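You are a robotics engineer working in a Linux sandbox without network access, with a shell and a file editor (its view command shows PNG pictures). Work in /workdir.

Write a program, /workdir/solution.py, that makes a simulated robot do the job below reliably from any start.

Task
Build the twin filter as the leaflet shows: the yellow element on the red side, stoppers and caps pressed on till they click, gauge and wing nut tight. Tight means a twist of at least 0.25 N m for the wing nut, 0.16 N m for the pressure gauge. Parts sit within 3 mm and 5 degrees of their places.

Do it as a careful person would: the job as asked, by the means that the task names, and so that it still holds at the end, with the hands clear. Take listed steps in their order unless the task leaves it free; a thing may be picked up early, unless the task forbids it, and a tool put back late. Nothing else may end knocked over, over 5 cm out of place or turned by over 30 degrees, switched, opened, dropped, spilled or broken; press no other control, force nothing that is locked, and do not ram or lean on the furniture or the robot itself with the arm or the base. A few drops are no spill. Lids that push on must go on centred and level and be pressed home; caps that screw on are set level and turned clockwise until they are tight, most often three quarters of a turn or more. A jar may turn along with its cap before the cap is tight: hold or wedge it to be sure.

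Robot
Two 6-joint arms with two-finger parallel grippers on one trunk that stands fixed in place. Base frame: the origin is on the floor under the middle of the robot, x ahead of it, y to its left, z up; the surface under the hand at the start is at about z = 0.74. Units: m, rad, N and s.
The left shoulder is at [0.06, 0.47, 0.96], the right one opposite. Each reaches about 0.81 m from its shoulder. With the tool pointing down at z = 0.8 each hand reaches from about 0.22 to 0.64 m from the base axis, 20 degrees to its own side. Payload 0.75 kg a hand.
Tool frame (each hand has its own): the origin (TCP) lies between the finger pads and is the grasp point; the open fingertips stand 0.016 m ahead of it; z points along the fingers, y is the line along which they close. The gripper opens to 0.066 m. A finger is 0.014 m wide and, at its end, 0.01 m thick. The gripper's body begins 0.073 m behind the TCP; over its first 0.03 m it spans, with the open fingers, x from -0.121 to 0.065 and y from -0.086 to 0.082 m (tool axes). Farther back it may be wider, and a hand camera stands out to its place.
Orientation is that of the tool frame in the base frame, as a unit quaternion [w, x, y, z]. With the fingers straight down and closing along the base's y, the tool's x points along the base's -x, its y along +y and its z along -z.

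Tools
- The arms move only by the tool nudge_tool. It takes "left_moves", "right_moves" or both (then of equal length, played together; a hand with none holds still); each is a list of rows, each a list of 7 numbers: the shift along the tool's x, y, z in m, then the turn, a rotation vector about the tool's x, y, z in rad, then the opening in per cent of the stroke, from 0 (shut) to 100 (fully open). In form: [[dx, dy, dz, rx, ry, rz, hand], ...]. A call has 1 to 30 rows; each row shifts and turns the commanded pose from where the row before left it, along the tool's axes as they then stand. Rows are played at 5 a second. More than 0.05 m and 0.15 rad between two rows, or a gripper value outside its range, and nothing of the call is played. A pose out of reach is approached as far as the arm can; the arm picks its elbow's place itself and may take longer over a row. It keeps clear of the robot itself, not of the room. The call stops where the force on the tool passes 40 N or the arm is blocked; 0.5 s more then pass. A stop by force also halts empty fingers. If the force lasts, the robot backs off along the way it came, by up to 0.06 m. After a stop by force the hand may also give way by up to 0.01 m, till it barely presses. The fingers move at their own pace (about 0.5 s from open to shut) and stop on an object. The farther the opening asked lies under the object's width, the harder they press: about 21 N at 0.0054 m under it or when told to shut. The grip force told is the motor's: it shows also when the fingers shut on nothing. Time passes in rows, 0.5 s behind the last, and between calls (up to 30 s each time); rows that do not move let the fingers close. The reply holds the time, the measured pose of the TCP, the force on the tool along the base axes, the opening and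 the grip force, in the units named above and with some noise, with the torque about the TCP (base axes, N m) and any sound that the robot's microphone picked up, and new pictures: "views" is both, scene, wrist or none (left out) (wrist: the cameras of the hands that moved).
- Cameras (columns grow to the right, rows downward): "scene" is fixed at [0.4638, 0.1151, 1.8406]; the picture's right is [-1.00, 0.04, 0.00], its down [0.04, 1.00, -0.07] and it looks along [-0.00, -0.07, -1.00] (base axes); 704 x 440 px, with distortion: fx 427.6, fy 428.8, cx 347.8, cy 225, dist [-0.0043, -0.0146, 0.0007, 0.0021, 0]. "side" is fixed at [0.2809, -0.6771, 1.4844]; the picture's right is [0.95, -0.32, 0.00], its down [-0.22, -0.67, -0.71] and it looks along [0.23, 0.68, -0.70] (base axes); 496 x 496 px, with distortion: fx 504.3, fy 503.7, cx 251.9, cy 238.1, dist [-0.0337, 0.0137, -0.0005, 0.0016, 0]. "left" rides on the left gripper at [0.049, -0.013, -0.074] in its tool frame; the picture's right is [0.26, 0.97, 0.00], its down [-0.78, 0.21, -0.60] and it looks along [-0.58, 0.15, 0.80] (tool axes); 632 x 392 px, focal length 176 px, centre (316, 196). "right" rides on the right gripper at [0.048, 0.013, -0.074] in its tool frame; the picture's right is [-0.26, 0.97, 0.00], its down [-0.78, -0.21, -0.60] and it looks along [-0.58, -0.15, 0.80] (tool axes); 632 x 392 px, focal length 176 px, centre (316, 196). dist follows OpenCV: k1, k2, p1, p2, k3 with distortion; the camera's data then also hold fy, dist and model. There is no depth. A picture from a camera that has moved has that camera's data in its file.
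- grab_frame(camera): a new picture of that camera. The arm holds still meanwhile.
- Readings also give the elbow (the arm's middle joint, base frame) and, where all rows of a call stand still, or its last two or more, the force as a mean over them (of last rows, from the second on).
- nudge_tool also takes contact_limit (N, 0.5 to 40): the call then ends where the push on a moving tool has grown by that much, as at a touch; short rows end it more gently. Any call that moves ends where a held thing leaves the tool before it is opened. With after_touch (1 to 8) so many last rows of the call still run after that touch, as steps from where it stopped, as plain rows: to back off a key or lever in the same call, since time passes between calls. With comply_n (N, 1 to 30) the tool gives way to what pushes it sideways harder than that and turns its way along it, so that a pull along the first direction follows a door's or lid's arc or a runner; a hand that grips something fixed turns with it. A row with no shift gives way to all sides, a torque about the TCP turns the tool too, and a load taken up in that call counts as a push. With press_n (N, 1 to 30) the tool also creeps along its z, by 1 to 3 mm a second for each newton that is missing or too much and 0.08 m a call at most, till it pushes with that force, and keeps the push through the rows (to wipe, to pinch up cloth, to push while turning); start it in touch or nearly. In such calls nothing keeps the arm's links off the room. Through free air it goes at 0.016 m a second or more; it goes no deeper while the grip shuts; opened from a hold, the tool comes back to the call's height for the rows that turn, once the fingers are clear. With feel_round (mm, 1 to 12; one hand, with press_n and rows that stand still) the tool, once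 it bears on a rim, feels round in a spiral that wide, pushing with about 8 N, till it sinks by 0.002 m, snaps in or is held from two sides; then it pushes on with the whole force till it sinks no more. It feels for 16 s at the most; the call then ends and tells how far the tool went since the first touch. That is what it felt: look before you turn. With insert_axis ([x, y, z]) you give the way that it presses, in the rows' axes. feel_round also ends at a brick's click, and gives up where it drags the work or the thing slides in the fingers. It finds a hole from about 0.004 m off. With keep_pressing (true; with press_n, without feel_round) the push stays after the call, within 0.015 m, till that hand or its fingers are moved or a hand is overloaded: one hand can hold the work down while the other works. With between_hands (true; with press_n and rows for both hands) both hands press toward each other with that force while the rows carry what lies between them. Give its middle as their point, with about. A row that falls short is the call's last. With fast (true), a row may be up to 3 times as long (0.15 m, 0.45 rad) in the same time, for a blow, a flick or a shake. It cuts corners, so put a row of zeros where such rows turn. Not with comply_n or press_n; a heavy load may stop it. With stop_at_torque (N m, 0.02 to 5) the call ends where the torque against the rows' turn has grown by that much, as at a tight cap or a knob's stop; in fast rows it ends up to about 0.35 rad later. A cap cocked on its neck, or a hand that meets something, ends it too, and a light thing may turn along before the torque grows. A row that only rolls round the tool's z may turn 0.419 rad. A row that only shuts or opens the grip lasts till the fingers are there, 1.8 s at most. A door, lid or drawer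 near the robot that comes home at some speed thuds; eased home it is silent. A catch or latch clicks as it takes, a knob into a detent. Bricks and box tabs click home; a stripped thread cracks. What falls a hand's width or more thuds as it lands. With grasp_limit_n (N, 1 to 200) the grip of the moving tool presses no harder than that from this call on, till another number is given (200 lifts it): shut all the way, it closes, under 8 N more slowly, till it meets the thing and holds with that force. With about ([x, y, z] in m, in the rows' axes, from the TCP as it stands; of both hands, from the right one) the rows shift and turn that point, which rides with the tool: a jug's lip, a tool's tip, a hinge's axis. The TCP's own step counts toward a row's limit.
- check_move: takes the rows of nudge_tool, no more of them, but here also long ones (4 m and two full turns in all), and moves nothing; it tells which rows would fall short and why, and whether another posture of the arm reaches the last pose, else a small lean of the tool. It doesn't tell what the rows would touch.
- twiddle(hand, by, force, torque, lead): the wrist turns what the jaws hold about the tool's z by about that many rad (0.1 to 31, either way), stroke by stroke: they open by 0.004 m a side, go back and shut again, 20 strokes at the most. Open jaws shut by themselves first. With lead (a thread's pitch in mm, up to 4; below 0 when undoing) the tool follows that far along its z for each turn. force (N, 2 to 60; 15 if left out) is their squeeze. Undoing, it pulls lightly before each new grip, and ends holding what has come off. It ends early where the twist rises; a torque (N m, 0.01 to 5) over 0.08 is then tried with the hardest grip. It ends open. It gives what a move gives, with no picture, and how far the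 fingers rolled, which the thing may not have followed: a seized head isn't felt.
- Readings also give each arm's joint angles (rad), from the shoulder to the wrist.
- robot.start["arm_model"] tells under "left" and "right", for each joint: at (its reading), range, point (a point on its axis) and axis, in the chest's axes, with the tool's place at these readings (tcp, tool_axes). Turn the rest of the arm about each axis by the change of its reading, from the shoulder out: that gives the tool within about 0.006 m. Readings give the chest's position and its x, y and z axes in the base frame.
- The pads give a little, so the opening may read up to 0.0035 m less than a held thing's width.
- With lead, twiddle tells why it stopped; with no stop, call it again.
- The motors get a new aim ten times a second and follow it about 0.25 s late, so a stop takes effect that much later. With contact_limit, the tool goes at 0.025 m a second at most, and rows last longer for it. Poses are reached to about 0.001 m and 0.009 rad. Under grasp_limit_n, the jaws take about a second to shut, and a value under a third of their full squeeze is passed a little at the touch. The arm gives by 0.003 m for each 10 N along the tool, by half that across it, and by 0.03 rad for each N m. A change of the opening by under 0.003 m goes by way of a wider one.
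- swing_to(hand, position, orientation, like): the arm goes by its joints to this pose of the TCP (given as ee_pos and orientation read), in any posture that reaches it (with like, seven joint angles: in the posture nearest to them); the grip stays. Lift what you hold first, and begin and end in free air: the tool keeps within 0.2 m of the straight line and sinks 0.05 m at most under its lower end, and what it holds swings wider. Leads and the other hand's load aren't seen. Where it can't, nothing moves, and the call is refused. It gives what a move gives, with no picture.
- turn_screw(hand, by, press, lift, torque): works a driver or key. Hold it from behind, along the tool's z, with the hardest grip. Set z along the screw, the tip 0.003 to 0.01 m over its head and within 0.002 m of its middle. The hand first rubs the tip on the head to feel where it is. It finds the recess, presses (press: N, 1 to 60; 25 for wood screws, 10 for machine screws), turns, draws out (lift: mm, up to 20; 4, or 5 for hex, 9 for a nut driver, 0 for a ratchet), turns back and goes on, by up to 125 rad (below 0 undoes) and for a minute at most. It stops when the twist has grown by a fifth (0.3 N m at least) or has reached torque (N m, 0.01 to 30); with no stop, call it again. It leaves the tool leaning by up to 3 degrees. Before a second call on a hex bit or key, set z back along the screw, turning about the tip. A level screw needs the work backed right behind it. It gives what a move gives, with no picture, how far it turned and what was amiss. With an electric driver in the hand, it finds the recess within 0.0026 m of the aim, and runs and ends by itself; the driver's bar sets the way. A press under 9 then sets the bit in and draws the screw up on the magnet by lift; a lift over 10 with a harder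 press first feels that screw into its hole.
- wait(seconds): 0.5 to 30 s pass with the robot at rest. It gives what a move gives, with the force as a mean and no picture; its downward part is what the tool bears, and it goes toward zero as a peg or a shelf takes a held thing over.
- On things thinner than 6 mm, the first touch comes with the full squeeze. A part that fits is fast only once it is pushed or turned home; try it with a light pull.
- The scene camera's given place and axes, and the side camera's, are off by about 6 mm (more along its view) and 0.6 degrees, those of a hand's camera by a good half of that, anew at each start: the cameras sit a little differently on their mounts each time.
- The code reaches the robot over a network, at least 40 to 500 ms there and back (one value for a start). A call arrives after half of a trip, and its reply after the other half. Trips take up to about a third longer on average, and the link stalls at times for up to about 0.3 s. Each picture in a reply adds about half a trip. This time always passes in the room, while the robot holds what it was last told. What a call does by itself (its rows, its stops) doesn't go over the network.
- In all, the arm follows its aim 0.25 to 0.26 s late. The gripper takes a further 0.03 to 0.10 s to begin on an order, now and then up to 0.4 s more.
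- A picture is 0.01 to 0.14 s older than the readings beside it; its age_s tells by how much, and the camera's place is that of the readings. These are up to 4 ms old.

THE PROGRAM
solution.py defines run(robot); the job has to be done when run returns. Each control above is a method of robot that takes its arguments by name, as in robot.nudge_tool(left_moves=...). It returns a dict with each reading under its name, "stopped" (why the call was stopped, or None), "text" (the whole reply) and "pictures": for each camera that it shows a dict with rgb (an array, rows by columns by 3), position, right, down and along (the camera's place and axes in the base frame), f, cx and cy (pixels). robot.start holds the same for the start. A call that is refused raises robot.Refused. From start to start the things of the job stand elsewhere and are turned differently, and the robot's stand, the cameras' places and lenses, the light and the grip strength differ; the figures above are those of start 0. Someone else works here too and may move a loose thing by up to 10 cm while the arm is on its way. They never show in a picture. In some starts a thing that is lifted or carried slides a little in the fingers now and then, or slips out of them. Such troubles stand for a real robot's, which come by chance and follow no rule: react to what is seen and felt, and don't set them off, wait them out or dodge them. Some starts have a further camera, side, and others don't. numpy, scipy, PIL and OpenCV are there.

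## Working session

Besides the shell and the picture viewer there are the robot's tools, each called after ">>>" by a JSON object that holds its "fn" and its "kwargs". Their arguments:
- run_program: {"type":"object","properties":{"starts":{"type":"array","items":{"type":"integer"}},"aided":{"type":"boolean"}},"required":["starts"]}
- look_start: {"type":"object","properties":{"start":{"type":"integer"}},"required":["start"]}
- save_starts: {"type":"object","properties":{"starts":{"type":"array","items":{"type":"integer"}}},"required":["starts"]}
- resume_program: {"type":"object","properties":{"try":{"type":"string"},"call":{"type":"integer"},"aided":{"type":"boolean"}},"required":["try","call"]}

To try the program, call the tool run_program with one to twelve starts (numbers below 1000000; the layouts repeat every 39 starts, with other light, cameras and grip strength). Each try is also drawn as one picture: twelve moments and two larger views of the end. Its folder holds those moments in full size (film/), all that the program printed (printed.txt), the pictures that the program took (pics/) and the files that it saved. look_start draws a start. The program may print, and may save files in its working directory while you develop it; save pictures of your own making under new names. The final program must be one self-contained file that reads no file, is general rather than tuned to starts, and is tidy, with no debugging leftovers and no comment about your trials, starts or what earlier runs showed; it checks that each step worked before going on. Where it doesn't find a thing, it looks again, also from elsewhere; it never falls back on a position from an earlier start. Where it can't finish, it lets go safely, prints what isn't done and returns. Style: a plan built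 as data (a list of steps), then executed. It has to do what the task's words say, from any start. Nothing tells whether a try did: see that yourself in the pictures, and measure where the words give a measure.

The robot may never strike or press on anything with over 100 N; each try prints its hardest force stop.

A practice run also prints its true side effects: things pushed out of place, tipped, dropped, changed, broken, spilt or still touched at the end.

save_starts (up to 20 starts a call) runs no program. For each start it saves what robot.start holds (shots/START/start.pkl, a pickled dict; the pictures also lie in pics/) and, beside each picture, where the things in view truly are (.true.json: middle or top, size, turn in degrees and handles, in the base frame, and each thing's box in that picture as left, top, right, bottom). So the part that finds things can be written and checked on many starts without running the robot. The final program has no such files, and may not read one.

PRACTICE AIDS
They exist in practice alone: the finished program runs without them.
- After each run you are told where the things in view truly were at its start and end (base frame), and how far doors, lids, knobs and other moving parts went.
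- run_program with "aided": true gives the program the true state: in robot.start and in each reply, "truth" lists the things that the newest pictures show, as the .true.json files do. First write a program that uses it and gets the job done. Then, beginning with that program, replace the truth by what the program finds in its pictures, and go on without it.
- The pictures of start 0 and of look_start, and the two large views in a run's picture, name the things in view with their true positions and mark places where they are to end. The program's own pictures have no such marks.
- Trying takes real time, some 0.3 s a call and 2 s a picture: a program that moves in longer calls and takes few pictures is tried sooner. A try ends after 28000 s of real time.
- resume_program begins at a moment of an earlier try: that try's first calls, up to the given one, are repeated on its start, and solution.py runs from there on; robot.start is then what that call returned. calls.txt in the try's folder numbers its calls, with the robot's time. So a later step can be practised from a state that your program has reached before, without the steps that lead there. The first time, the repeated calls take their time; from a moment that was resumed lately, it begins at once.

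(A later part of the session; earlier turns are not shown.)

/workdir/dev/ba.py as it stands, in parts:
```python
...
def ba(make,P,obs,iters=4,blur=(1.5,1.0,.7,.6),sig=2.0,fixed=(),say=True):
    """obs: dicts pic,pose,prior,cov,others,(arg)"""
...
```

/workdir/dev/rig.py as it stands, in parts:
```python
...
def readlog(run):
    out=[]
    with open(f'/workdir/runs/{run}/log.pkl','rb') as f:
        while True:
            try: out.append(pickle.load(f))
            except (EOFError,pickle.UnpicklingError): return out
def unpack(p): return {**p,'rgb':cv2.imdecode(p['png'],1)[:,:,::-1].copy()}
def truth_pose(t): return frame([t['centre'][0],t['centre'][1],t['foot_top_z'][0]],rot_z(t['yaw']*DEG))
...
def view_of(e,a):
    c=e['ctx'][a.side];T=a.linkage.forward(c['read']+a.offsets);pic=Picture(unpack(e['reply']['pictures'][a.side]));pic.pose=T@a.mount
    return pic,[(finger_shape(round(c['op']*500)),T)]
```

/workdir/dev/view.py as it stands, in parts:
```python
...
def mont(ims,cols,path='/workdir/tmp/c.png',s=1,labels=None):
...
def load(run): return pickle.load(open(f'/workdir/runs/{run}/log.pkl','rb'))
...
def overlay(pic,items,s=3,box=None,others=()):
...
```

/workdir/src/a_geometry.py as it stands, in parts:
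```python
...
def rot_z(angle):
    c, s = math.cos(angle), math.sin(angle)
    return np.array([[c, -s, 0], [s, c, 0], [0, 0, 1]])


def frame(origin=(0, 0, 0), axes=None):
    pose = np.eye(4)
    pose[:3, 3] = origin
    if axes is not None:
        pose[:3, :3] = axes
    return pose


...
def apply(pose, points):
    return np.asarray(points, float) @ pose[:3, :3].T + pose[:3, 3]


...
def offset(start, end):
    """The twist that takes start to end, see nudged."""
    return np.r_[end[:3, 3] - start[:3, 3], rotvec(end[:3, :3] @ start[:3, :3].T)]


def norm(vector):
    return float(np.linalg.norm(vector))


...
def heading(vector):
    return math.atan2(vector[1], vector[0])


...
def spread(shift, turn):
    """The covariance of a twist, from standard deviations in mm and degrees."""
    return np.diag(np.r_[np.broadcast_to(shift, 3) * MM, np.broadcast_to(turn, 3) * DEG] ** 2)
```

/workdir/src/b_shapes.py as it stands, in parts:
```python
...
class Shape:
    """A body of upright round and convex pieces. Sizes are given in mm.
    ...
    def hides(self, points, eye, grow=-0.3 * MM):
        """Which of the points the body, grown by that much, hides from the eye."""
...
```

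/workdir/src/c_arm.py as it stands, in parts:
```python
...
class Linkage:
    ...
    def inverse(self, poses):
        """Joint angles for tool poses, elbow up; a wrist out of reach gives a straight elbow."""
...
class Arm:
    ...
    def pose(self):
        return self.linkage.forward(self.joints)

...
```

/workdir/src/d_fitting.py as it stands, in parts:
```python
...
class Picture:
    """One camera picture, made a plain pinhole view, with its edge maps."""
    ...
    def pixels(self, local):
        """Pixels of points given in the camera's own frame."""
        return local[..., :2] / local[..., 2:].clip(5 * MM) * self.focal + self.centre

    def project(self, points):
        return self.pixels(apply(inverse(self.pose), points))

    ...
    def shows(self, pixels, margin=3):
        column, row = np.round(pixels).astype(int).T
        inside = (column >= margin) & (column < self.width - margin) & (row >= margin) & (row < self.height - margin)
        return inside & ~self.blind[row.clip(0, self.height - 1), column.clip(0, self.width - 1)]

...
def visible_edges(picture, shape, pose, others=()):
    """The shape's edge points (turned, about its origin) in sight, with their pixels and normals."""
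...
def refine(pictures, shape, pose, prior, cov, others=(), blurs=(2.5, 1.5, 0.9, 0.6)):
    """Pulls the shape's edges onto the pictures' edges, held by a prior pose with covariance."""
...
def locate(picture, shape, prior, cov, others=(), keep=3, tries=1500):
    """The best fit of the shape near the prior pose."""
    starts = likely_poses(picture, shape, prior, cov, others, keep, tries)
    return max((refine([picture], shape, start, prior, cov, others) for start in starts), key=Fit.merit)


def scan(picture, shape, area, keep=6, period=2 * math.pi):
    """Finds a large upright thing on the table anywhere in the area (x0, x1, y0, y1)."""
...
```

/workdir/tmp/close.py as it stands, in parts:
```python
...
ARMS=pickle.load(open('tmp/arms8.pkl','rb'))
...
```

View /workdir/start0/pics/000_scene.png

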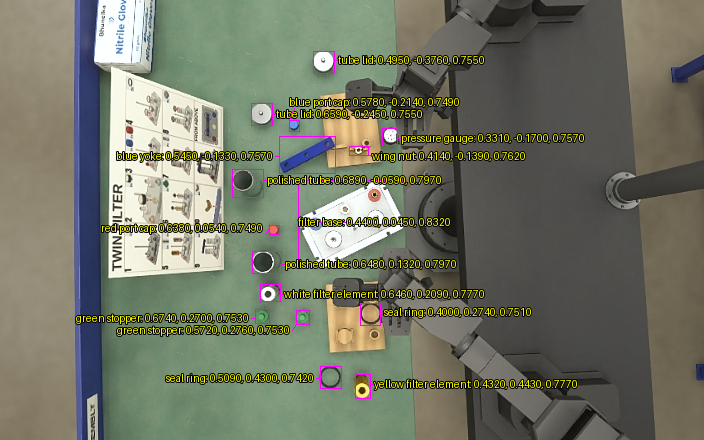

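```bash
cd /workdir; (python3 tmp/feas.py > tmp/feas.txt 2>&1 &) ; python3 - <<'E'
import sys; sys.path[:0]=['dev']
from rig import *
L=readlog('008_start3')
for t in L[0]['reply']['truth']: print(t)
print(L[5]['reply']['text'][:1500])
E
```

```text
{'name': 'filter base', 'centre': [0.47, -0.05, 0.832], 'size': [0.244, 0.14, 0.184], 'yaw': -90.0, 'tilt': 0, 'foot_top_z': [0.74, 0.924]}
{'name': 'seal ring', 'centre': [0.452, 0.331, 0.742], 'size': [0.054, 0.054, 0.005], 'yaw': -91.0, 'tilt': 0, 'foot_top_z': [0.74, 0.745]}
{'name': 'yellow filter element', 'centre': [0.358, -0.036, 0.777], 'size': [0.034, 0.034, 0.075], 'yaw': -119.0, 'tilt': 0, 'foot_top_z': [0.74, 0.815]}
{'name': 'polished tube', 'centre': [0.642, 0.246, 0.797], 'size': [0.05, 0.05, 0.115], 'yaw': 69.0, 'tilt': 0, 'foot_top_z': [0.74, 0.855]}
{'name': 'tube lid', 'centre': [0.545, -0.316, 0.755], 'size': [0.054, 0.054, 0.03], 'yaw': 77.0, 'tilt': 0, 'foot_top_z': [0.74, 0.77]}
{'name': 'seal ring', 'centre': [0.645, 0.119, 0.742], 'size': [0.054, 0.054, 0.005], 'yaw': 116.0, 'tilt': 0, 'foot_top_z': [0.74, 0.745]}
{'name': 'white filter element', 'centre': [0.549, 0.322, 0.777], 'size': [0.034, 0.034, 0.075], 'yaw': -102.0, 'tilt': 0, 'foot_top_z': [0.74, 0.815]}
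{'name': 'polished tube', 'centre': [0.687, -0.024, 0.797], 'size': [0.05, 0.05, 0.115], 'yaw': 87.0, 'tilt': 0, 'foot_top_z': [0.74, 0.855]}
{'name': 'tube lid', 'centre': [0.629, -0.21, 0.755], 'size': [0.054, 0.054, 0.03], 'yaw': 22.0, 'tilt': 0, 'foot_top_z': [0.74, 0.77]}
{'name': 'blue yoke', 'centre': [0.528, -0.451, 0.751], 'size': [0.15, 0.026, 0.012], 'yaw': 169.0, 'tilt': 7, 'foot_top_z': [0.74, 0.761]}
{'name': 'green stopper', 'centre': [0.446, 0.217, 0.762], 'size': [0.032, 0.032, 0.027], 'yaw': 96.0, 'tilt': 0, 'foot_top_z': [0.749, 0.776]}
{'name': 'red port cap', 'centre': [0.523, -0.416, 0.749], 'size': [0.024, 0.024, 0.018], 'yaw': 74.0, 'tilt': 0, 'foot_top_z': [0.74, 0.758]}
{'name': 'green stopper', 'centre': [0.324, -0.104, 0.753], 'size': [0.032, 0.032, 0.027], 'yaw': -152.0, 'tilt': 0, 'foot_top_z': [0.74, 0.767]}
{'name': 'blue port cap', 'centre': [0.701, -0.226, 0.749], 'size': [0.024, 0.024, 0.018], 'yaw': 133.0, 'tilt': 0, 'foot_top_z': [0.74, 0.758]}
{'name': 'wing nut', 'centre': [0.408, -0.409, 0.762], 'size': [0.048, 0.018, 0.027], 'yaw': 70.0, 'tilt': 0, 'foot_top_z': [0.749, 0.776]}
{'name': 'pressure gauge', 'centre': [0.327, -0.446, 0.757], 'size': [0.04, 0.04, 0.035], 'yaw': -98.0, 'tilt': 0, 'foot_top_z': [0.74, 0.775]}
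taken
```

```bash
cd /workdir; python3 - <<'E'
import sys; sys.path[:0]=['dev']
from rig import *
from view import *
ims=[]
for n in range(12):
    s=pickle.load(open(f'shots/{n}/start.pkl','rb'));p=Picture(s['pictures']['scene'])
    xs=np.arange(1.0,.15,-.0025);ys=np.arange(.75,-.75,-.0025)
    P=np.stack(np.broadcast_arrays(xs[:,None],ys[None,:],TABLE),-1)
    uv=p.project(P.reshape(-1,3)).reshape(len(xs),len(ys),2).astype(np.float32)
    ims.append(cv2.remap(p.rgb,uv,None,cv2.INTER_LINEAR))
mont(ims,3,labels=range(12))
E
```

```text
(no output)
```

View /workdir/tmp/c.png

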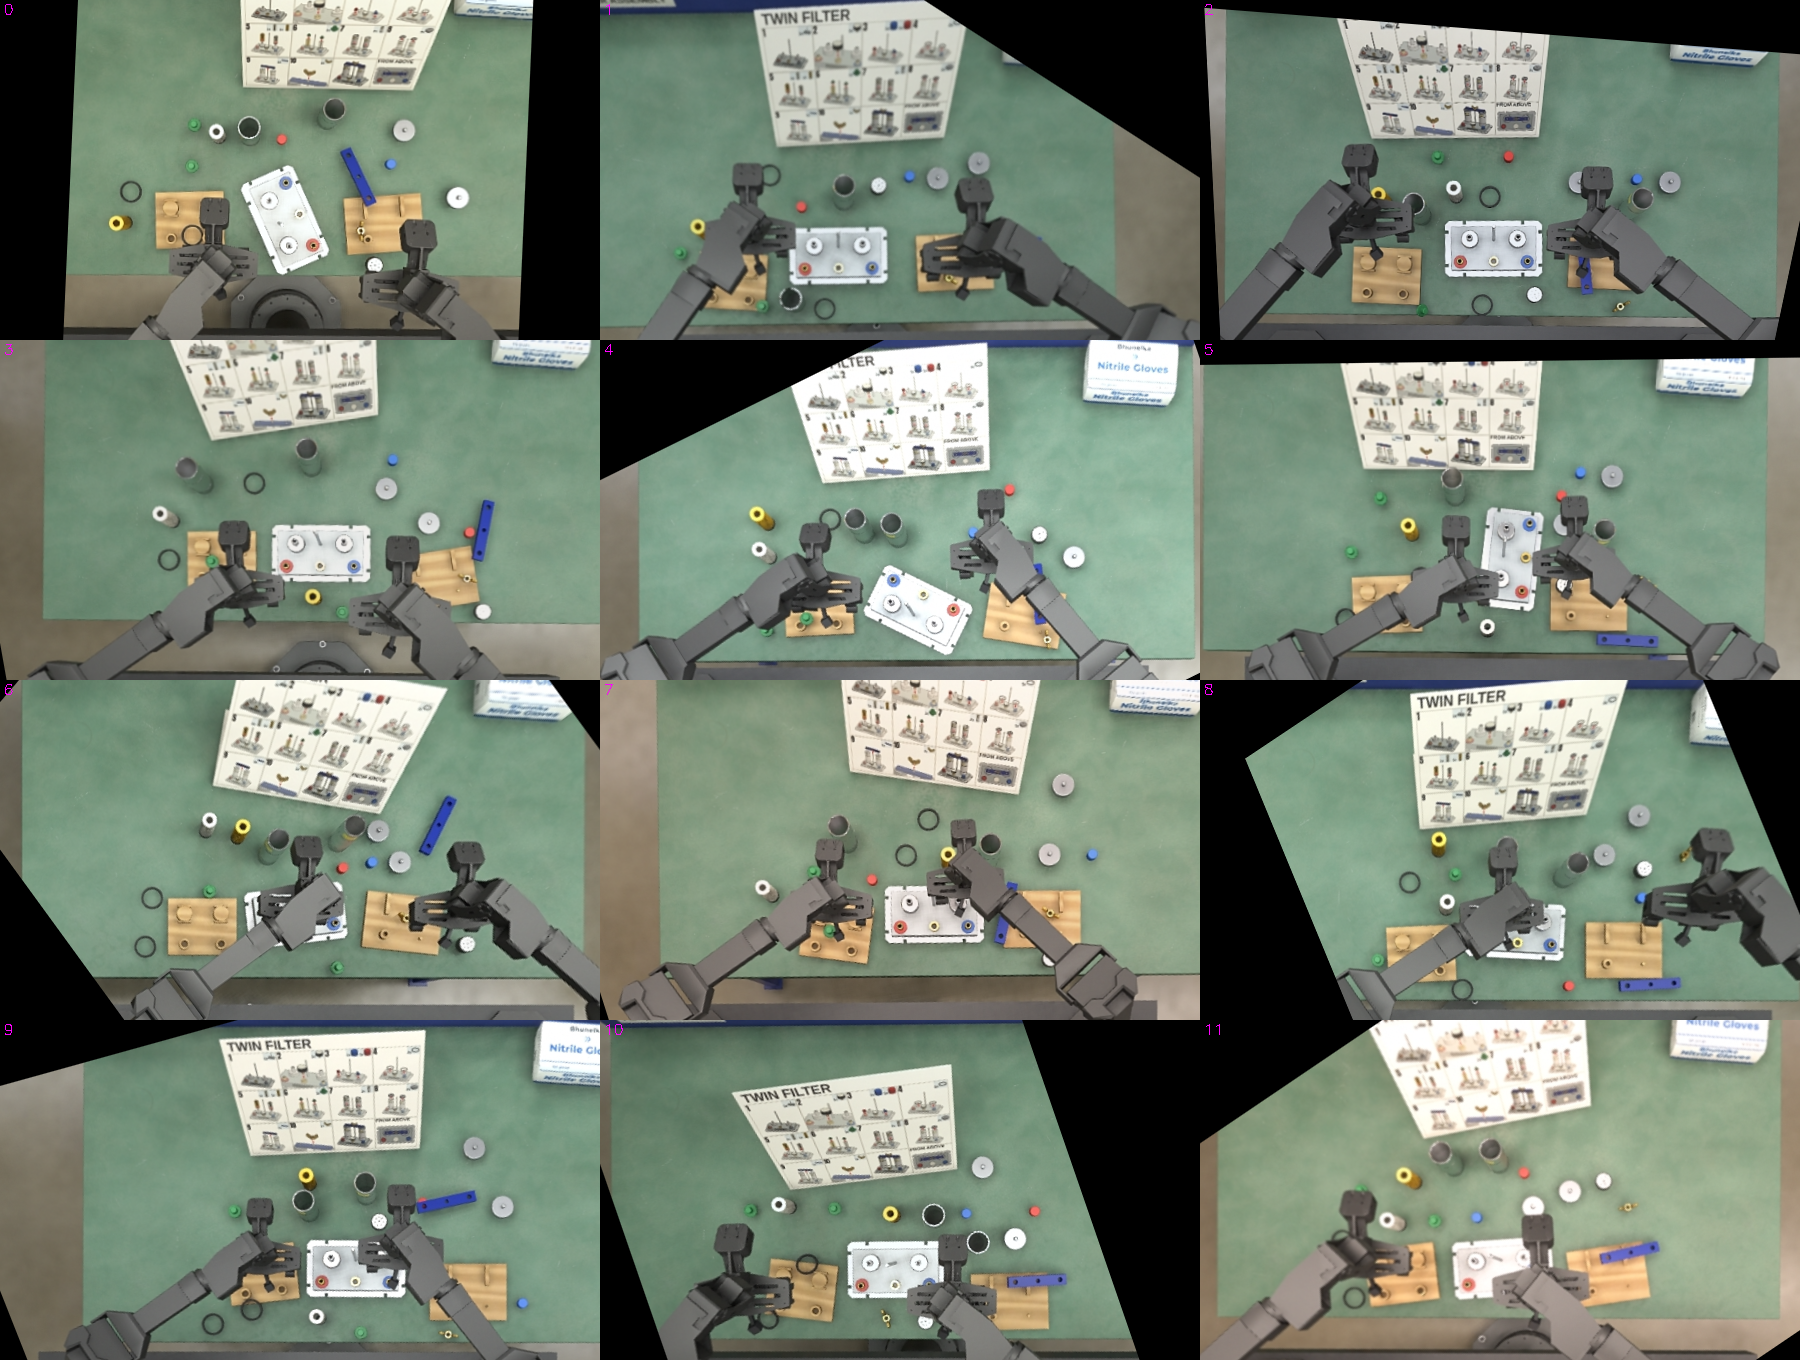

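```bash
cd /workdir; cat tmp/close.py; cat dev/ba.py; sed -n 1,30p tmp/parts1.py; cat tmp/feas.txt
```

```text
import sys; sys.path[:0]=['dev']
from rig import *
from view import mont
ARMS=pickle.load(open('tmp/arms8.pkl','rb'))
def closeups(name,runs=(11,29,3,5),maxd=.2):
    out=[]
    for k in runs:
        L=readlog(f'008_start{k}')
        for e in L:
            if e['call']=='grab_frame' and e['ctx']['tag']==name:
                a=ARMS[k][e['args']['camera']];pic,ot=view_of(e,a)
                ts=[t for t in e['reply']['truth'] if t['name']==name]
                if not ts: continue
                t=min(ts,key=lambda t:norm(pic.project(np.array(t['centre']))-(316,150)));d=norm(np.array(t['centre'])-pic.pose[:3,3])
                if d<maxd: out.append((pic,ot,t,k))
    return out
def virtual(pic,c,span,n=300):
    """re-project to an upright virtual camera centred on c"""
    eye=pic.pose[:3,3];z=unit(c-eye);x=unit(np.cross(z,UP));y=np.cross(z,x)
    g=(np.arange(n)/n-.5)*span;P=c+g[None,:,None]*x+g[:,None,None]*y
    im=cv2.remap(pic.rgb,pic.project(P).astype(np.float32),None,cv2.INTER_CUBIC);im=(255*(im/255.)**.7).astype(np.uint8)
    cv2.putText(im,'%.0f'%np.degrees(np.arccos(-z[2])),(3,n-5),0,.5,(255,0,255),1);return im
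if __name__=='__main__':
    ims=[]
    for name in sys.argv[1:]:
        C=closeups(name);C.sort(key=lambda c:unit(c[2]['centre']-c[0].pose[:3,3])[2])
        for j in np.linspace(0,len(C)-1,5).round().astype(int):
            pic,ot,t,k=C[j];ims.append(virtual(pic,np.array(t['centre']),max(t['size'])*1.35))
    mont(ims,5)
"""bundle adjustment of shape parameters"""
from d_fitting import *
def ba(make,P,obs,iters=4,blur=(1.5,1.0,.7,.6),sig=2.0,fixed=(),say=True):
    """obs: dicts pic,pose,prior,cov,others,(arg)"""
    P=dict(P);P0=dict(P);keys=[k for k in P if k not in fixed];n=len(keys)
    for it in range(iters):
        b=blur[min(it,len(blur)-1)];H=np.eye(n)/sig**2;g=np.array([P0[k]-P[k] for k in keys])/sig**2;cache={};sc=[]
        for o in obs:
            a=o.get('arg')
            if a not in cache:
                mk=(lambda p:make(p)) if a is None else (lambda p:make(p,a))
                cache[a]=(mk(P),[mk({**P,k:P[k]+1e-4}) for k in keys],[mk({**P,k:P[k]-1e-4}) for k in keys])
            S,Sp,Sm=cache[a];pic=o['pic'];ot=o.get('others',())
            f=refine([pic],S,o['pose'],o['prior'],o['cov'],ot,blurs=(b,b));o['pose']=T=f.pose;o['fit']=f;sc.append(f.score)
            arms,px,nr,keep=visible_edges(pic,S,T,ot)
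            if len(arms)<8: continue
            eye=apply(inverse(T),pic.pose[:3,3]);p0=S.edges(eye)[0]
            rate=np.einsum('ni,nij->nj',nr,pixel_rates(pic,T,arms));D=[]
            for s1,s2 in zip(Sp,Sm):
                p1=s1.edges(eye)[0];e=1e-4
                if len(p1)!=len(p0): p1=s2.edges(eye)[0];e=-e
                D.append((((p1-p0)[keep]/e@T[:3,:3].T)*rate[:,:3]).sum(1) if len(p1)==len(p0) else np.zeros(len(keep)))
            D=np.array(D).T
            off,w=pic.edge_peaks(px,nr,math.ceil(2*b+1));m=w*np.exp(-.5*(off/b)**2);sh=m/(m.sum(1,keepdims=True)+.2);W=sh.sum(1);r=(sh*off).sum(1)
            K=np.linalg.inv(o['cov'])*o.get('k',3);A=K+(rate.T*W)@rate;B=(rate.T*W)@D;ga=rate.T@r+K@offset(T,o['prior'])
            H+=(D.T*W)@D-B.T@np.linalg.solve(A,B);g+=D.T@r-B.T@np.linalg.solve(A,ga)
        d=np.linalg.solve(H,g)
        for k,x in zip(keys,d): P[k]+=x
        if say: print(it,'score %.3f'%np.mean(sc),'max step %.2f'%np.abs(d).max())
    sd=np.sqrt(np.diag(np.linalg.inv(H)))
    print(' '.join(f'{k}={P[k]:.2f}({s:.2f})' for k,s in zip(keys,sd)))
    return P
import sys; sys.path[:0]=['dev','tmp']
from close import *
from ba import ba
from view import overlay
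def ringm(r,z,n=40,x=0): return [(x+r*math.cos(a),r*math.sin(a),z) for a in np.linspace(0,2*np.pi,n+1)]
def nut(P):
    w=[(P['x0'],P['z0']),(P['x1'],P['z1']),(P['x2'],P['z2']),(P['x3'],P['z3']),(P['x4'],P['z4']),(P['x5'],P['z5']),(P['x6'],P['z6'])];t=P['t']
    marks=[[(s*x,y,z) for x,z in w] for s in(-1,1) for y in(-t,t)]+[[(s*x,-t,z),(s*x,t,z)] for s in(-1,1) for x,z in w[2:6]]
    return Shape([(0,0,P['r'],P['b'],P['lo'],P['h'])],marks=marks,lumps=[[(s*x,y,z) for x,z in w for y in(-t,t)] for s in(-1,1)],pitch=1.5)
M={'pressure gauge':(lambda P:Shape([(0,0,P['r'],0,P['z0'],P['z1']),(0,0,P['rf'],0,P['zf'],P['zf']),(0,0,P['rh'],0,P['zh'],P['z0']),(0,0,P['rs'],0,P['lo'],P['zh'])],pitch=2),dict(r=20,z0=15,z1=33.5,rf=18.3,zf=35,rh=7.5,zh=8,rs=4.6,lo=0),('r',)),
'red port cap':(lambda P:Shape([(0,0,P['r'],0,P['lo'],P['z1']),(0,0,P['rt'],0,P['zt'],P['zt'])],pitch=1.5),dict(r=12,lo=0,z1=16.5,rt=11,zt=18),('lo',)),
'green stopper':(lambda P:Shape([(0,0,P['rp'],0,P['lo'],P['z0']),(0,0,P['r'],0,P['z0'],P['z1']),(0,0,P['rk'],0,P['z1'],P['zt'])],pitch=1.5),dict(rp=7.4,lo=0,z0=10,r=16,z1=14,rk=8,zt=26.5),()),
'tube lid':(lambda P:Shape([(0,0,P['rp'],0,P['lo'],P['z0']),(0,0,P['r'],0,P['z0'],P['z1']),(0,0,P['rk'],0,P['z1'],P['zt'])],pitch=2),dict(rp=21,lo=0,z0=8,r=27,z1=20,rk=5,zt=28.5),()),
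'polished tube':(lambda P:Shape([(0,0,P['r'],P['b'],P['lo'],P['h'])],marks=[ringm(P['rb'],P['b1']),ringm(P['rb'],P['b2'])],pitch=2.5),dict(r=25,b=22,lo=0,h=115,rb=25.2,b1=20,b2=82),('h',)),
'yellow filter element':(lambda P:Shape([(0,0,P['r'],P['b'],P['lo'],P['h'])],marks=[ringm(P['r'],P['b1']),ringm(P['r'],P['b2'])],pitch=2),dict(r=17,b=8,lo=0,h=75,b1=5,b2=70),('h',)),
'seal ring':(lambda P:Shape([(0,0,P['r'],P['b'],P['lo'],P['h'])],pitch=2),dict(r=27,b=22,lo=0,h=5),()),
'wing nut':(nut,dict(r=9,b=4.5,lo=0,h=14,t=2.5,x0=8,z0=2.5,x1=13,z1=2.5,x2=22,z2=9.5,x3=24,z3=21,x4=19,z4=27,x5=12,z5=21.5,x6=8,z6=13),('x0',)),
'blue yoke':(lambda P:Shape([],[(box(-P['l'],P['l'],-P['w'],P['w']),0,P['h'])],[ringm(P['r0'],z,14) for z in(0,P['h'])]+[ringm(P['r1'],z,14,s*P['x']) for s in(-1,1) for z in(0,P['h'])],pitch=2),dict(l=75,w=13,h=12,r0=5,r1=6,x=58),('l',))}
ims=[]
for name in sys.argv[1:] or M:
    make,P,fx=M[name];obs=[]
    for pic,ot,t,k in closeups(name)+(closeups('white filter element') if 'yellow' in name else [])+(closeups('blue port cap') if 'cap' in name else []):
        if t['tilt']>(30 if 'yoke' in name else 0): continue
        T=truth_pose(t);cov=spread(.9,.3)
        if 'yoke' in name: T=frame(np.array(t['centre'])-UP*.006,T[:3,:3]);cov=spread(1.5,8)
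        f=locate(pic,make(P),T,cov*2,ot,tries=600);pic.maps={}
        obs.append(dict(pic=pic,pose=f.pose,prior=T,cov=cov,others=ot,k=1))
    print(name,len(obs));P=ba(make,P,obs,10,blur=(1.5,1.5,1.2,1,.8),sig=1.5,fixed=fx,say=False)
    print('  scores',np.sort([o['fit'].score for o in obs]));E=np.array([tw(offset(o['prior'],o['pose'])) for o in obs]);print('  err',E.mean(0),E.std(0))
    for o in obs[1:3]:
0 r20 [cap inf 0.3] r40 l0 l-10 l0 l20 l0 l20 l30 r-70 r10 r40 r30 r30 4s
1 r40 l0 r30 l0 l-20 l0 l0 l0 l0 l0 l0 [lid 0.8 0.2] r30 r50 l30 4s
2 r0 r40 r0 l10 r30 l0 l10 l20 l20 l0 r10 r20 r0 r-10 r-20 5s
3 r-10 r20 r40 l20 [ring 2.1 0.8] l20 l-60 l20 r0 l30 r-60 r20 r20 r-20 r-20 3s
4 r0 r10 r10 l10* l10 l10 l0 l-20 l0 r20 l10 r0 r0 r0 r-10 5s
5 r10 r20 r30 [ring inf 0.8] [ring inf 1.6] l0 r30 l0 l20 r10 l30 r10 r20 [yoke inf 0.3] r-20 3s
```

```bash
cd /workdir; cat > tmp/brd.py <<'E'
import sys; sys.path[:0]=['dev','tmp']
from close import *
def allviews(k):
    L=readlog(f'008_start{k}')
    for e in L:
        if e['call']=='grab_frame' and e['args']['camera'] in SIDES:
            yield view_of(e,ARMS[k][e['args']['camera']])
def top(pic,c,z,span=.26,n=520):
    g=(.5-np.arange(n)/n)*span;P=np.stack(np.broadcast_arrays(c[0]+g[:,None],c[1]+g[None,:],z),-1)
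    return cv2.remap(pic.rgb,pic.project(P).astype(np.float32),None,cv2.INTER_CUBIC)
if __name__=='__main__':
    ims=[]
    for k,c in ((3,(.45,.2)),(3,(.41,-.36)),(11,(.37,.24)),(11,(.37,-.27))):
        V=[(pic,ot) for pic,ot in allviews(k)];c3=np.array([*c,.749])
        def sc(v):
            d=c3-v[0].pose[:3,3];L=apply(inverse(v[0].pose),c3)
            return norm(d)+.15*norm(L[:2])/max(L[2],.01)
        V.sort(key=sc)
        for pic,ot in V[:3]: ims.append(pic.rgb)
    mont(ims,3)
E
python3 tmp/brd.py
```

```text
(no output)
```

View /workdir/tmp/c.png

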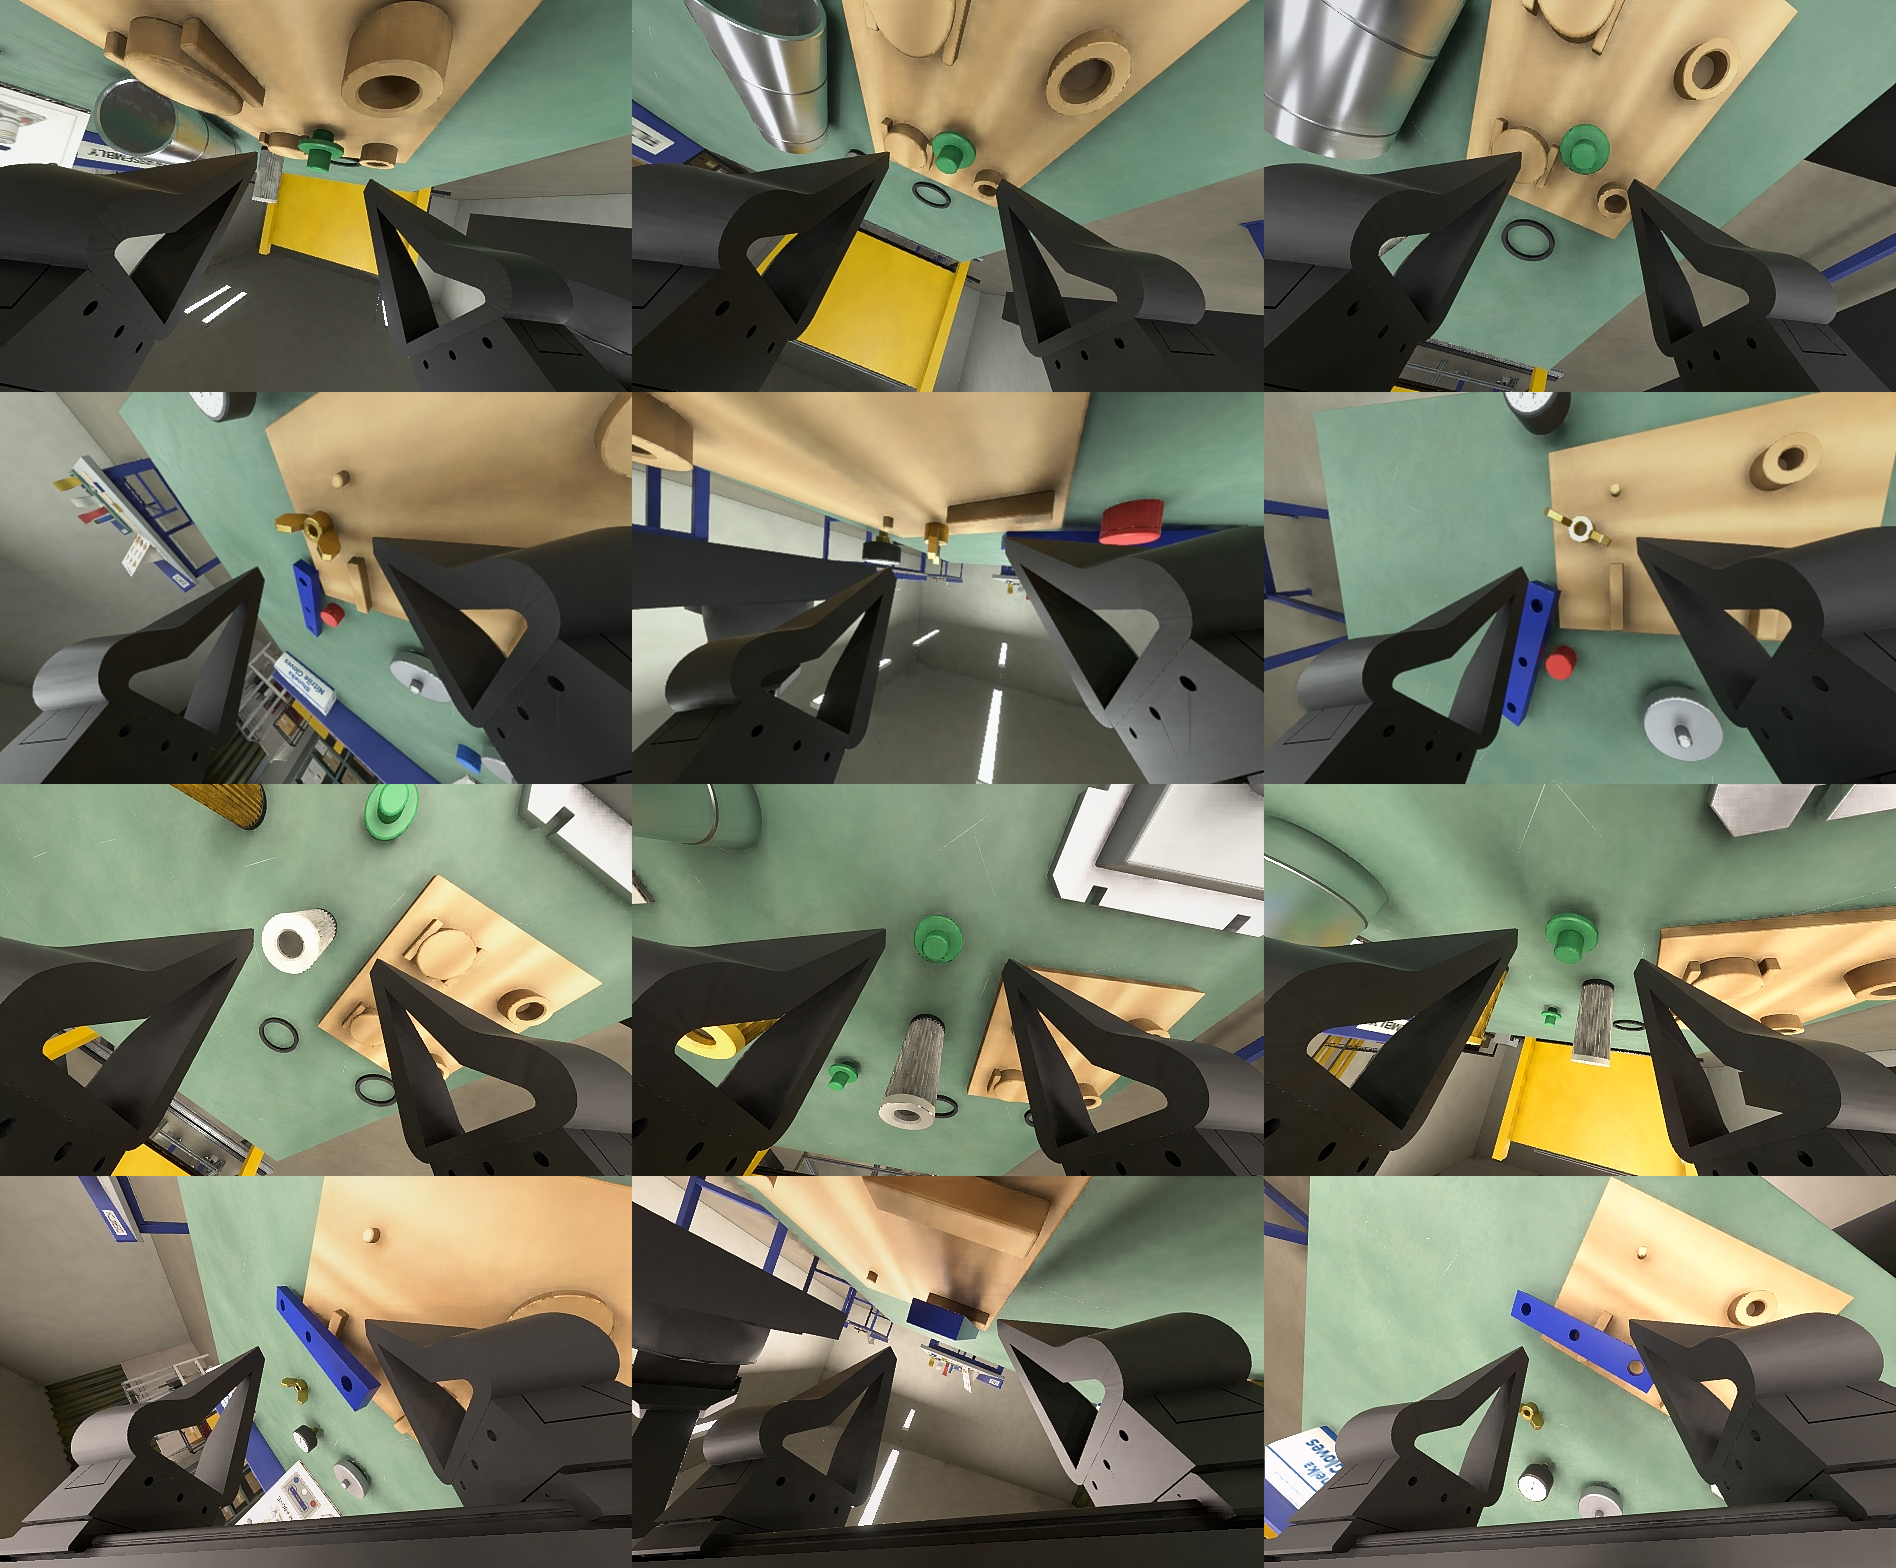

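```bash
cd /workdir; cat > tmp/brd2.py <<'E'
import sys; sys.path[:0]=['dev','tmp']
from brd import *
from ba import ba
from view import overlay
def left(P):
    R=[(s*P['px'],P['py'],P['pr'],0,P['h'],P['ph']) for s in(-1,1)]+[(s*P['cx'],P['cy'],P['cr'],P['cb'],P['h'],P['ch']) for s in(-1,1)]
    S=[(box(-P['l'],P['l'],-P['w'],P['w']),0.5,P['h'])]+[(box(s*P['px']-P['rl'],s*P['px']+P['rl'],P['py']+t*P['ry']-P['rw'],P['py']+t*P['ry']+P['rw']),P['h'],P['rh']) for s in(-1,1) for t in(-1,1)]
    return Shape(R,S,pitch=3)
def right(P):
    R=[(P['cx'],P['cy'],P['cr'],P['cb'],P['h'],P['ch']),(P['px'],P['py'],P['pr'],0,P['h'],P['ph'])]
    S=[(box(-P['l'],P['l'],-P['w'],P['w']),0.5,P['h'])]+[(box(s*P['rx']-P['rw'],s*P['rx']+P['rw'],P['y0'],P['y1']),P['h'],P['rh']) for s in(-1,1)]
    return Shape(R,S,pitch=3)
PL=dict(l=84,w=69,h=9,px=45,py=33,pr=20,ph=23,cx=45,cy=-43,cr=13,cb=8,ch=25,rl=20,ry=21,rw=2.5,rh=17)
PR=dict(l=94,w=68.5,h=9,cx=-45,cy=-35,cr=11,cb=6,ch=22,px=45,py=-35,pr=3,ph=19,rx=45,rw=4,y0=17,y1=67,rh=19)
ims=[]
for mk,P,area in ((left,PL,(.28,.52,.15,.42)),(right,PR,(.28,.52,-.45,-.15))):
    obs=[];sh=mk(P)
    for k in (3,5,11,29):
        L=readlog(f'008_start{k}');e=[e for e in L if e['call']=='grab_frame' and e['args']['camera']=='scene'][0];pic=Picture(unpack(e['reply']['pictures']['scene']))
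        B=truth_pose(L[0]['reply']['truth'][0]);fb=locate(pic,BASE,B,spread(8,1));f=scan(pic,sh,area)
        T=B@inverse(fb.pose)@f.pose;T=frame([*T[:2,3],TABLE],rot_z(heading(T[:3,0])));print(k,f.score,T[:2,3],heading(T[:3,0])/DEG,'base',B[:2,3],heading(B[:3,0])/DEG);del L
        V=[(p,o) for p,o in allviews(k) if norm(p.pose[:3,3]-T[:3,3])<.24 and len(visible_edges(p,sh,T,o)[0])>200][:9]
        g=refine([v[0] for v in V],sh,T,T,spread((4,4,.3),(.1,.1,2)),(),(5,4,3,2.5,1.5,1));print(len(V),g.score,tw(offset(T,g.pose)))
        obs+=[dict(pic=p,pose=g.pose,prior=g.pose,cov=spread(1,.4),others=o,k=1) for p,o in V]
    P=ba(mk,P,obs,10,blur=(4,4,3,3,2,1.5,1,.8),sig=3,say=False)
    for o in obs[1:30:10]: ims.append(overlay(o['pic'],[(mk(P),o['pose'])],1,None,o['others']))
mont(ims,3)
E
time python3 tmp/brd2.py
```

```text
3 0.5613205259984283 [0.45 0.2 ] -88.97263805869189 base [ 0.47 -0.05] -90.0
3 0.3721064335371182 [ 0.02  0.99 -0.63  0.12 -0.17 -0.81]
5 0.5588132384829666 [0.32 0.29] -87.59024943640048 base [ 0.43 -0.02] -6.0
4 0.27899027503319396 [-1.47 -1.4  -0.26  0.06 -0.06  0.47]
11 0.5086674204536609 [0.36 0.24] -82.7995305844746 base [ 0.38 -0.01] -86.0
4 0.3569764100831541 [ 1.92  0.06  0.19  0.03  0.05 -0.  ]
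29 0.5527389972496891 [0.38 0.25] -90.41209757518901 base [0.4  0.01] -89.0
4 0.2954330849239012 [ 1.52  1.75  0.48  0.03 -0.01  0.56]
l=84.64(0.15) w=69.63(0.12) h=8.48(0.14) px=44.90(0.08) py=29.85(0.08) pr=18.82(0.04) ph=20.41(0.14) cx=45.00(0.09) cy=-45.14(0.10) cr=12.86(0.04) cb=7.94(0.04) ch=20.89(0.15) rl=16.22(0.10) ry=19.52(0.06) rw=1.68(0.04) rh=14.24(0.16)
3 0.6841031649741467 [ 0.41 -0.34] -80.55809333856347 base [ 0.47 -0.05] -90.0
2 0.45183007468384445 [ 1.85 -1.6   0.37 -0.05  0.01 -0.21]
5 0.6850871493271976 [ 0.32 -0.21] -90.18422088772314 base [ 0.43 -0.02] -6.0
4 0.3223047914029097 [ 0.38  1.04  0.23 -0.21  0.07 -0.03]
11 0.5724066610643348 [ 0.36 -0.27] -81.42086472478707 base [ 0.38 -0.01] -86.0
0 0.0 [0. 0. 0. 0. 0. 0.]
29 0.6909106277694919 [ 0.38 -0.28] -88.13114780388814 base [0.4  0.01] -89.0
6 0.41508196285831644 [ 1.07  0.28  0.64 -0.04  0.1   0.16]
l=94.90(0.18) w=69.65(0.12) h=8.51(0.09) cx=-45.03(0.13) cy=-35.17(0.11) cr=11.79(0.05) cb=5.11(0.07) ch=19.89(0.13) px=44.95(0.17) py=-35.01(0.14) pr=2.99(0.08) ph=15.06(0.16) rx=45.05(0.11) rw=4.57(0.06) y0=15.10(0.13) y1=64.31(0.17) rh=17.75(0.12)
real	0m32.283s
user	0m26.886s
sys	0m2.696s
```

View /workdir/tmp/c.png

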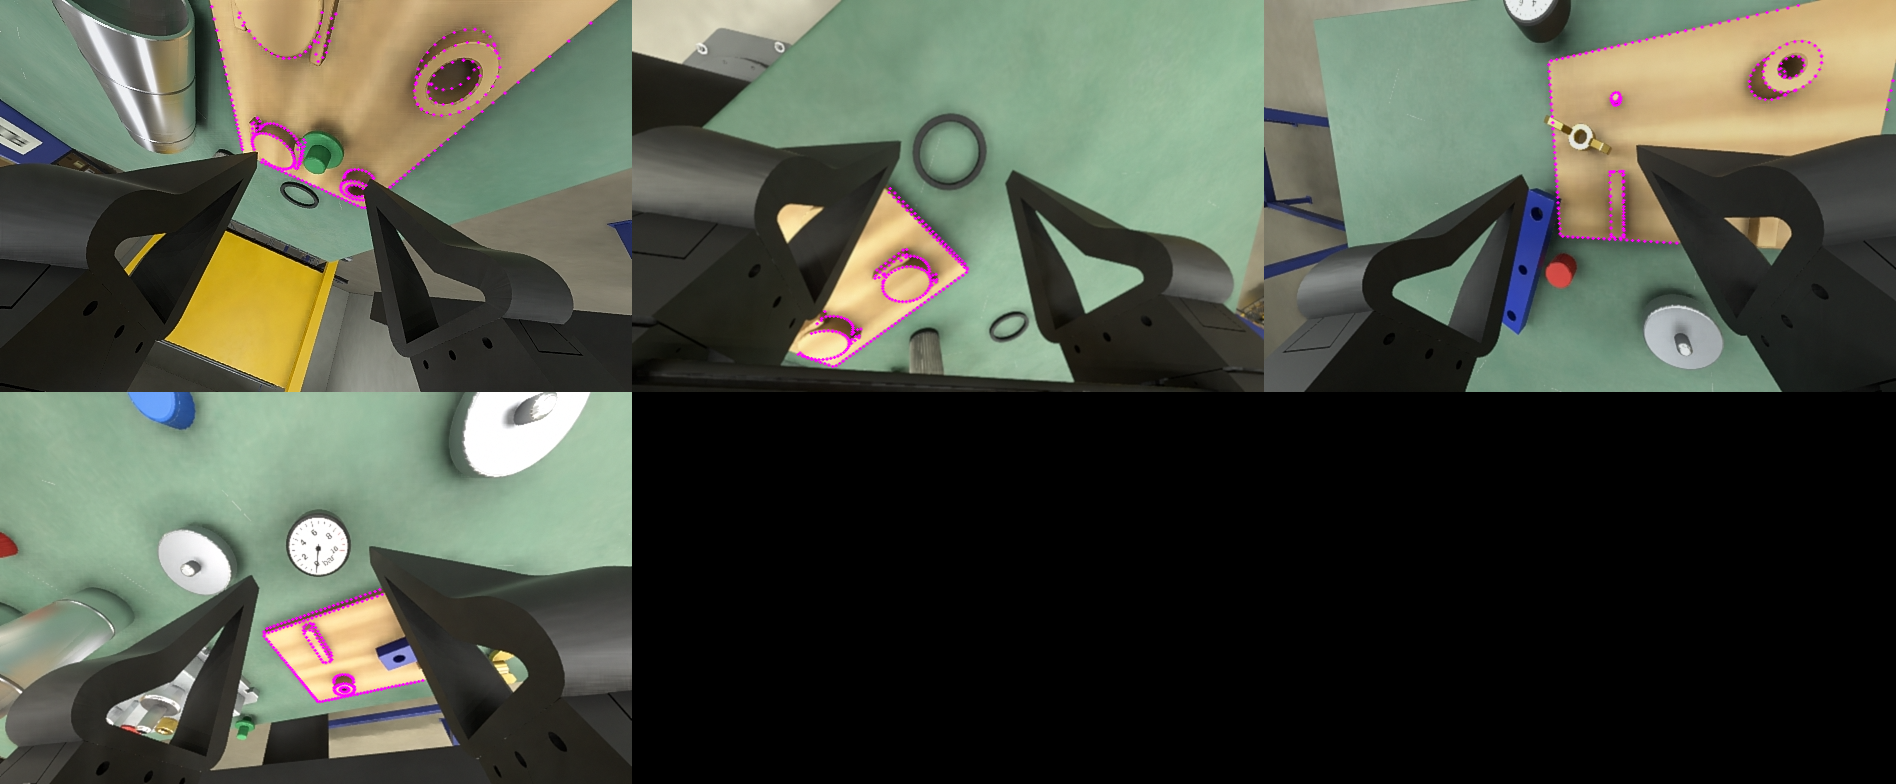

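```bash
cd /workdir; cat > tmp/lf.py <<'E'
import sys; sys.path[:0]=['dev','tmp']
from brd import *
ims=[];keep=[]
for k,c in ((3,(.82,.04,.85)),(11,(.78,.0,.85))):
    V=list(allviews(k));c=np.array(c)
    def sc(v):
        P=c+np.array([(x,y,z) for x,z in((-.04,-.1),(.06,.15)) for y in(-.2,0,.2)]);L=apply(inverse(v[0].pose),P)
        return -((L[:,2]>.02)&v[0].shows(v[0].pixels(L))&~v[1][0][0].hides(apply(inverse(v[1][0][1]),P),apply(inverse(v[1][0][1]),v[0].pose[:3,3]))).sum()+norm(c-v[0].pose[:3,3])
    V.sort(key=sc)
    for pic,ot in V[:3]: ims.append(pic.rgb);keep.append((k,pic.pose,pic.focal,pic.centre))
for n in (0,3,11,5):
    s=pickle.load(open(f'shots/{n}/start.pkl','rb'))
    if 'side' in s['pictures']: ims.append(s['pictures']['side']['rgb'][:392])
mont(ims,3);pickle.dump(keep,open('tmp/lf.pkl','wb'))
E
python3 tmp/lf.py; cat tmp/feas.txt
```

```text
0 r20 [cap inf 0.3] r40 l0 l-10 l0 l20 l0 l20 l30 r-70 r10 r40 r30 r30 4s
1 r40 l0 r30 l0 l-20 l0 l0 l0 l0 l0 l0 [lid 0.8 0.2] r30 r50 l30 4s
2 r0 r40 r0 l10 r30 l0 l10 l20 l20 l0 r10 r20 r0 r-10 r-20 5s
3 r-10 r20 r40 l20 [ring 2.1 0.8] l20 l-60 l20 r0 l30 r-60 r20 r20 r-20 r-20 3s
4 r0 r10 r10 l10* l10 l10 l0 l-20 l0 r20 l10 r0 r0 r0 r-10 5s
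5 r10 r20 r30 [ring inf 0.8] [ring inf 1.6] l0 r30 l0 l20 r10 l30 r10 r20 [yoke inf 0.3] r-20 3s
6 r-10 r20 r10 l0 l10* l20 l30 l0 r0 l20 r20 r30 r20 r20 r20 4s
7 r-10 l10 r0 r30 [ring inf 0.7] r10 l70 l20 l-50 r10 l-70 r10 r30 r-20 r0 4s
8 r0 r10 r0 l10 r-20 l10 l-40 l0 l30 r20 r30 r10 r20 [yoke inf 0.1] r0 5s
9 r0 [cap inf 0.2] r-10 l-30 [ring inf 0.7] [element inf 0.0] r0 r0 [stopper 0.6 0.1] r10 r20 r0 r20 r0 r-10 5s
10 l10 r20 r10 l-20 [ring inf 0.8] l20 l10 l0 l10 r30 r10 r30 r20 r-20 l0 5s
11 r10 r30 l20 l0 [ring 0.8 0.8] l10 l-40 l0 l20 l30 r50 r20 r20 r10 r10 5s
12 r20 l-10 r-10 l0 l-10 l0 l10 l0 l-10 l0 l10 l-40 r20 r40 r40 5s
13 r0 r10 r0 l10 [ring 0.8 0.7] l0 l-40 l0 l40 r20 r30 r10 r10 r0 r10 6s
14 r0 l50 r30 l-10 [ring inf 0.7] l20 l-40 l0 l20 r20 r30 r10 r10 r0 r0 5s
15 r0 r10 r0 l10 [ring 0.5 0.8] l0 l-40 l0 l-30 r20 r30 r10 r0 r30 r10 5s
16 r0 r30 r0 l10 [ring 1.1 0.7] r10 l-30 l0 l30 r20 r20 r10 r10 r10 r0 5s
17 r-20 r30 r50 l0 r10 l0 l0 l0 l-10 l0 r20 r30 r10 r-20 r20 5s
18 r0 r10 r0 l0 l50 l0 l-10 l0 l20 l20 r30 r10 r30 r-30 r-10 4s
19 l0 r-30 l30 l-10 [ring 1.0 0.9] l0 r20 l0 r10 l10 r40 r30 r30 r-30 r30 5s
20 r-40 l0 l10 l0 l0 l0 l0 l0 l-10 r30 l40 r20 l30 r-30 r40 5s
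21 r0 r10 r0 l10 [ring 1.6 0.8] l10 l-50 l10 r0 r20 r20 r20 r20 r-10 r-10 5s
22 r10 l50 r0 l20 [ring inf 0.8] l0 l-40 l0 l-30 l10 r30 r30 r20 r-20 l20 4s
23 r0 l30 r20 l0 l20 l10 l10 l-10 l20 l0 l20 r30 r20 r-20 r20 5s
24 r-10 r0 r0 [ring 0.8 0.8] l40 r20 l20 r10 l20 r10 r20 r0 r10 r0 r0 6s
25 r10 r30 r30 l0 l20 l0 l10 l0 l-10 l10 r20 r30 r10 r-20 l0 6s
26 r20 l10 r0 l0 l-10 l0 l0 l0 l0 l0 r20 r20 r-40 r10 r10 5s
27 r10 [cap inf 0.2] r10 l0 l20 l0 l10 l0 l-10 l10 l20 r30 r30 l30 l-10 5s
28 r0 [cap inf 0.4] r0 l-20 [ring 1.3 0.8] l10 r0 l-10 l-40 l20 r20 r20 r0 r10 r-10 4s
29 r10 [cap inf 0.2] r20 l10 l10* l20 l-30 l0 r0 l20 r20 r30 r10 r-20 r-20 5s
30 r0 [cap inf 0.3] r0 l20 [ring 1.2 0.7] r50 [element inf 0.0] l20 l60 r10 r40 r10 r20 r0 r0 5s
```

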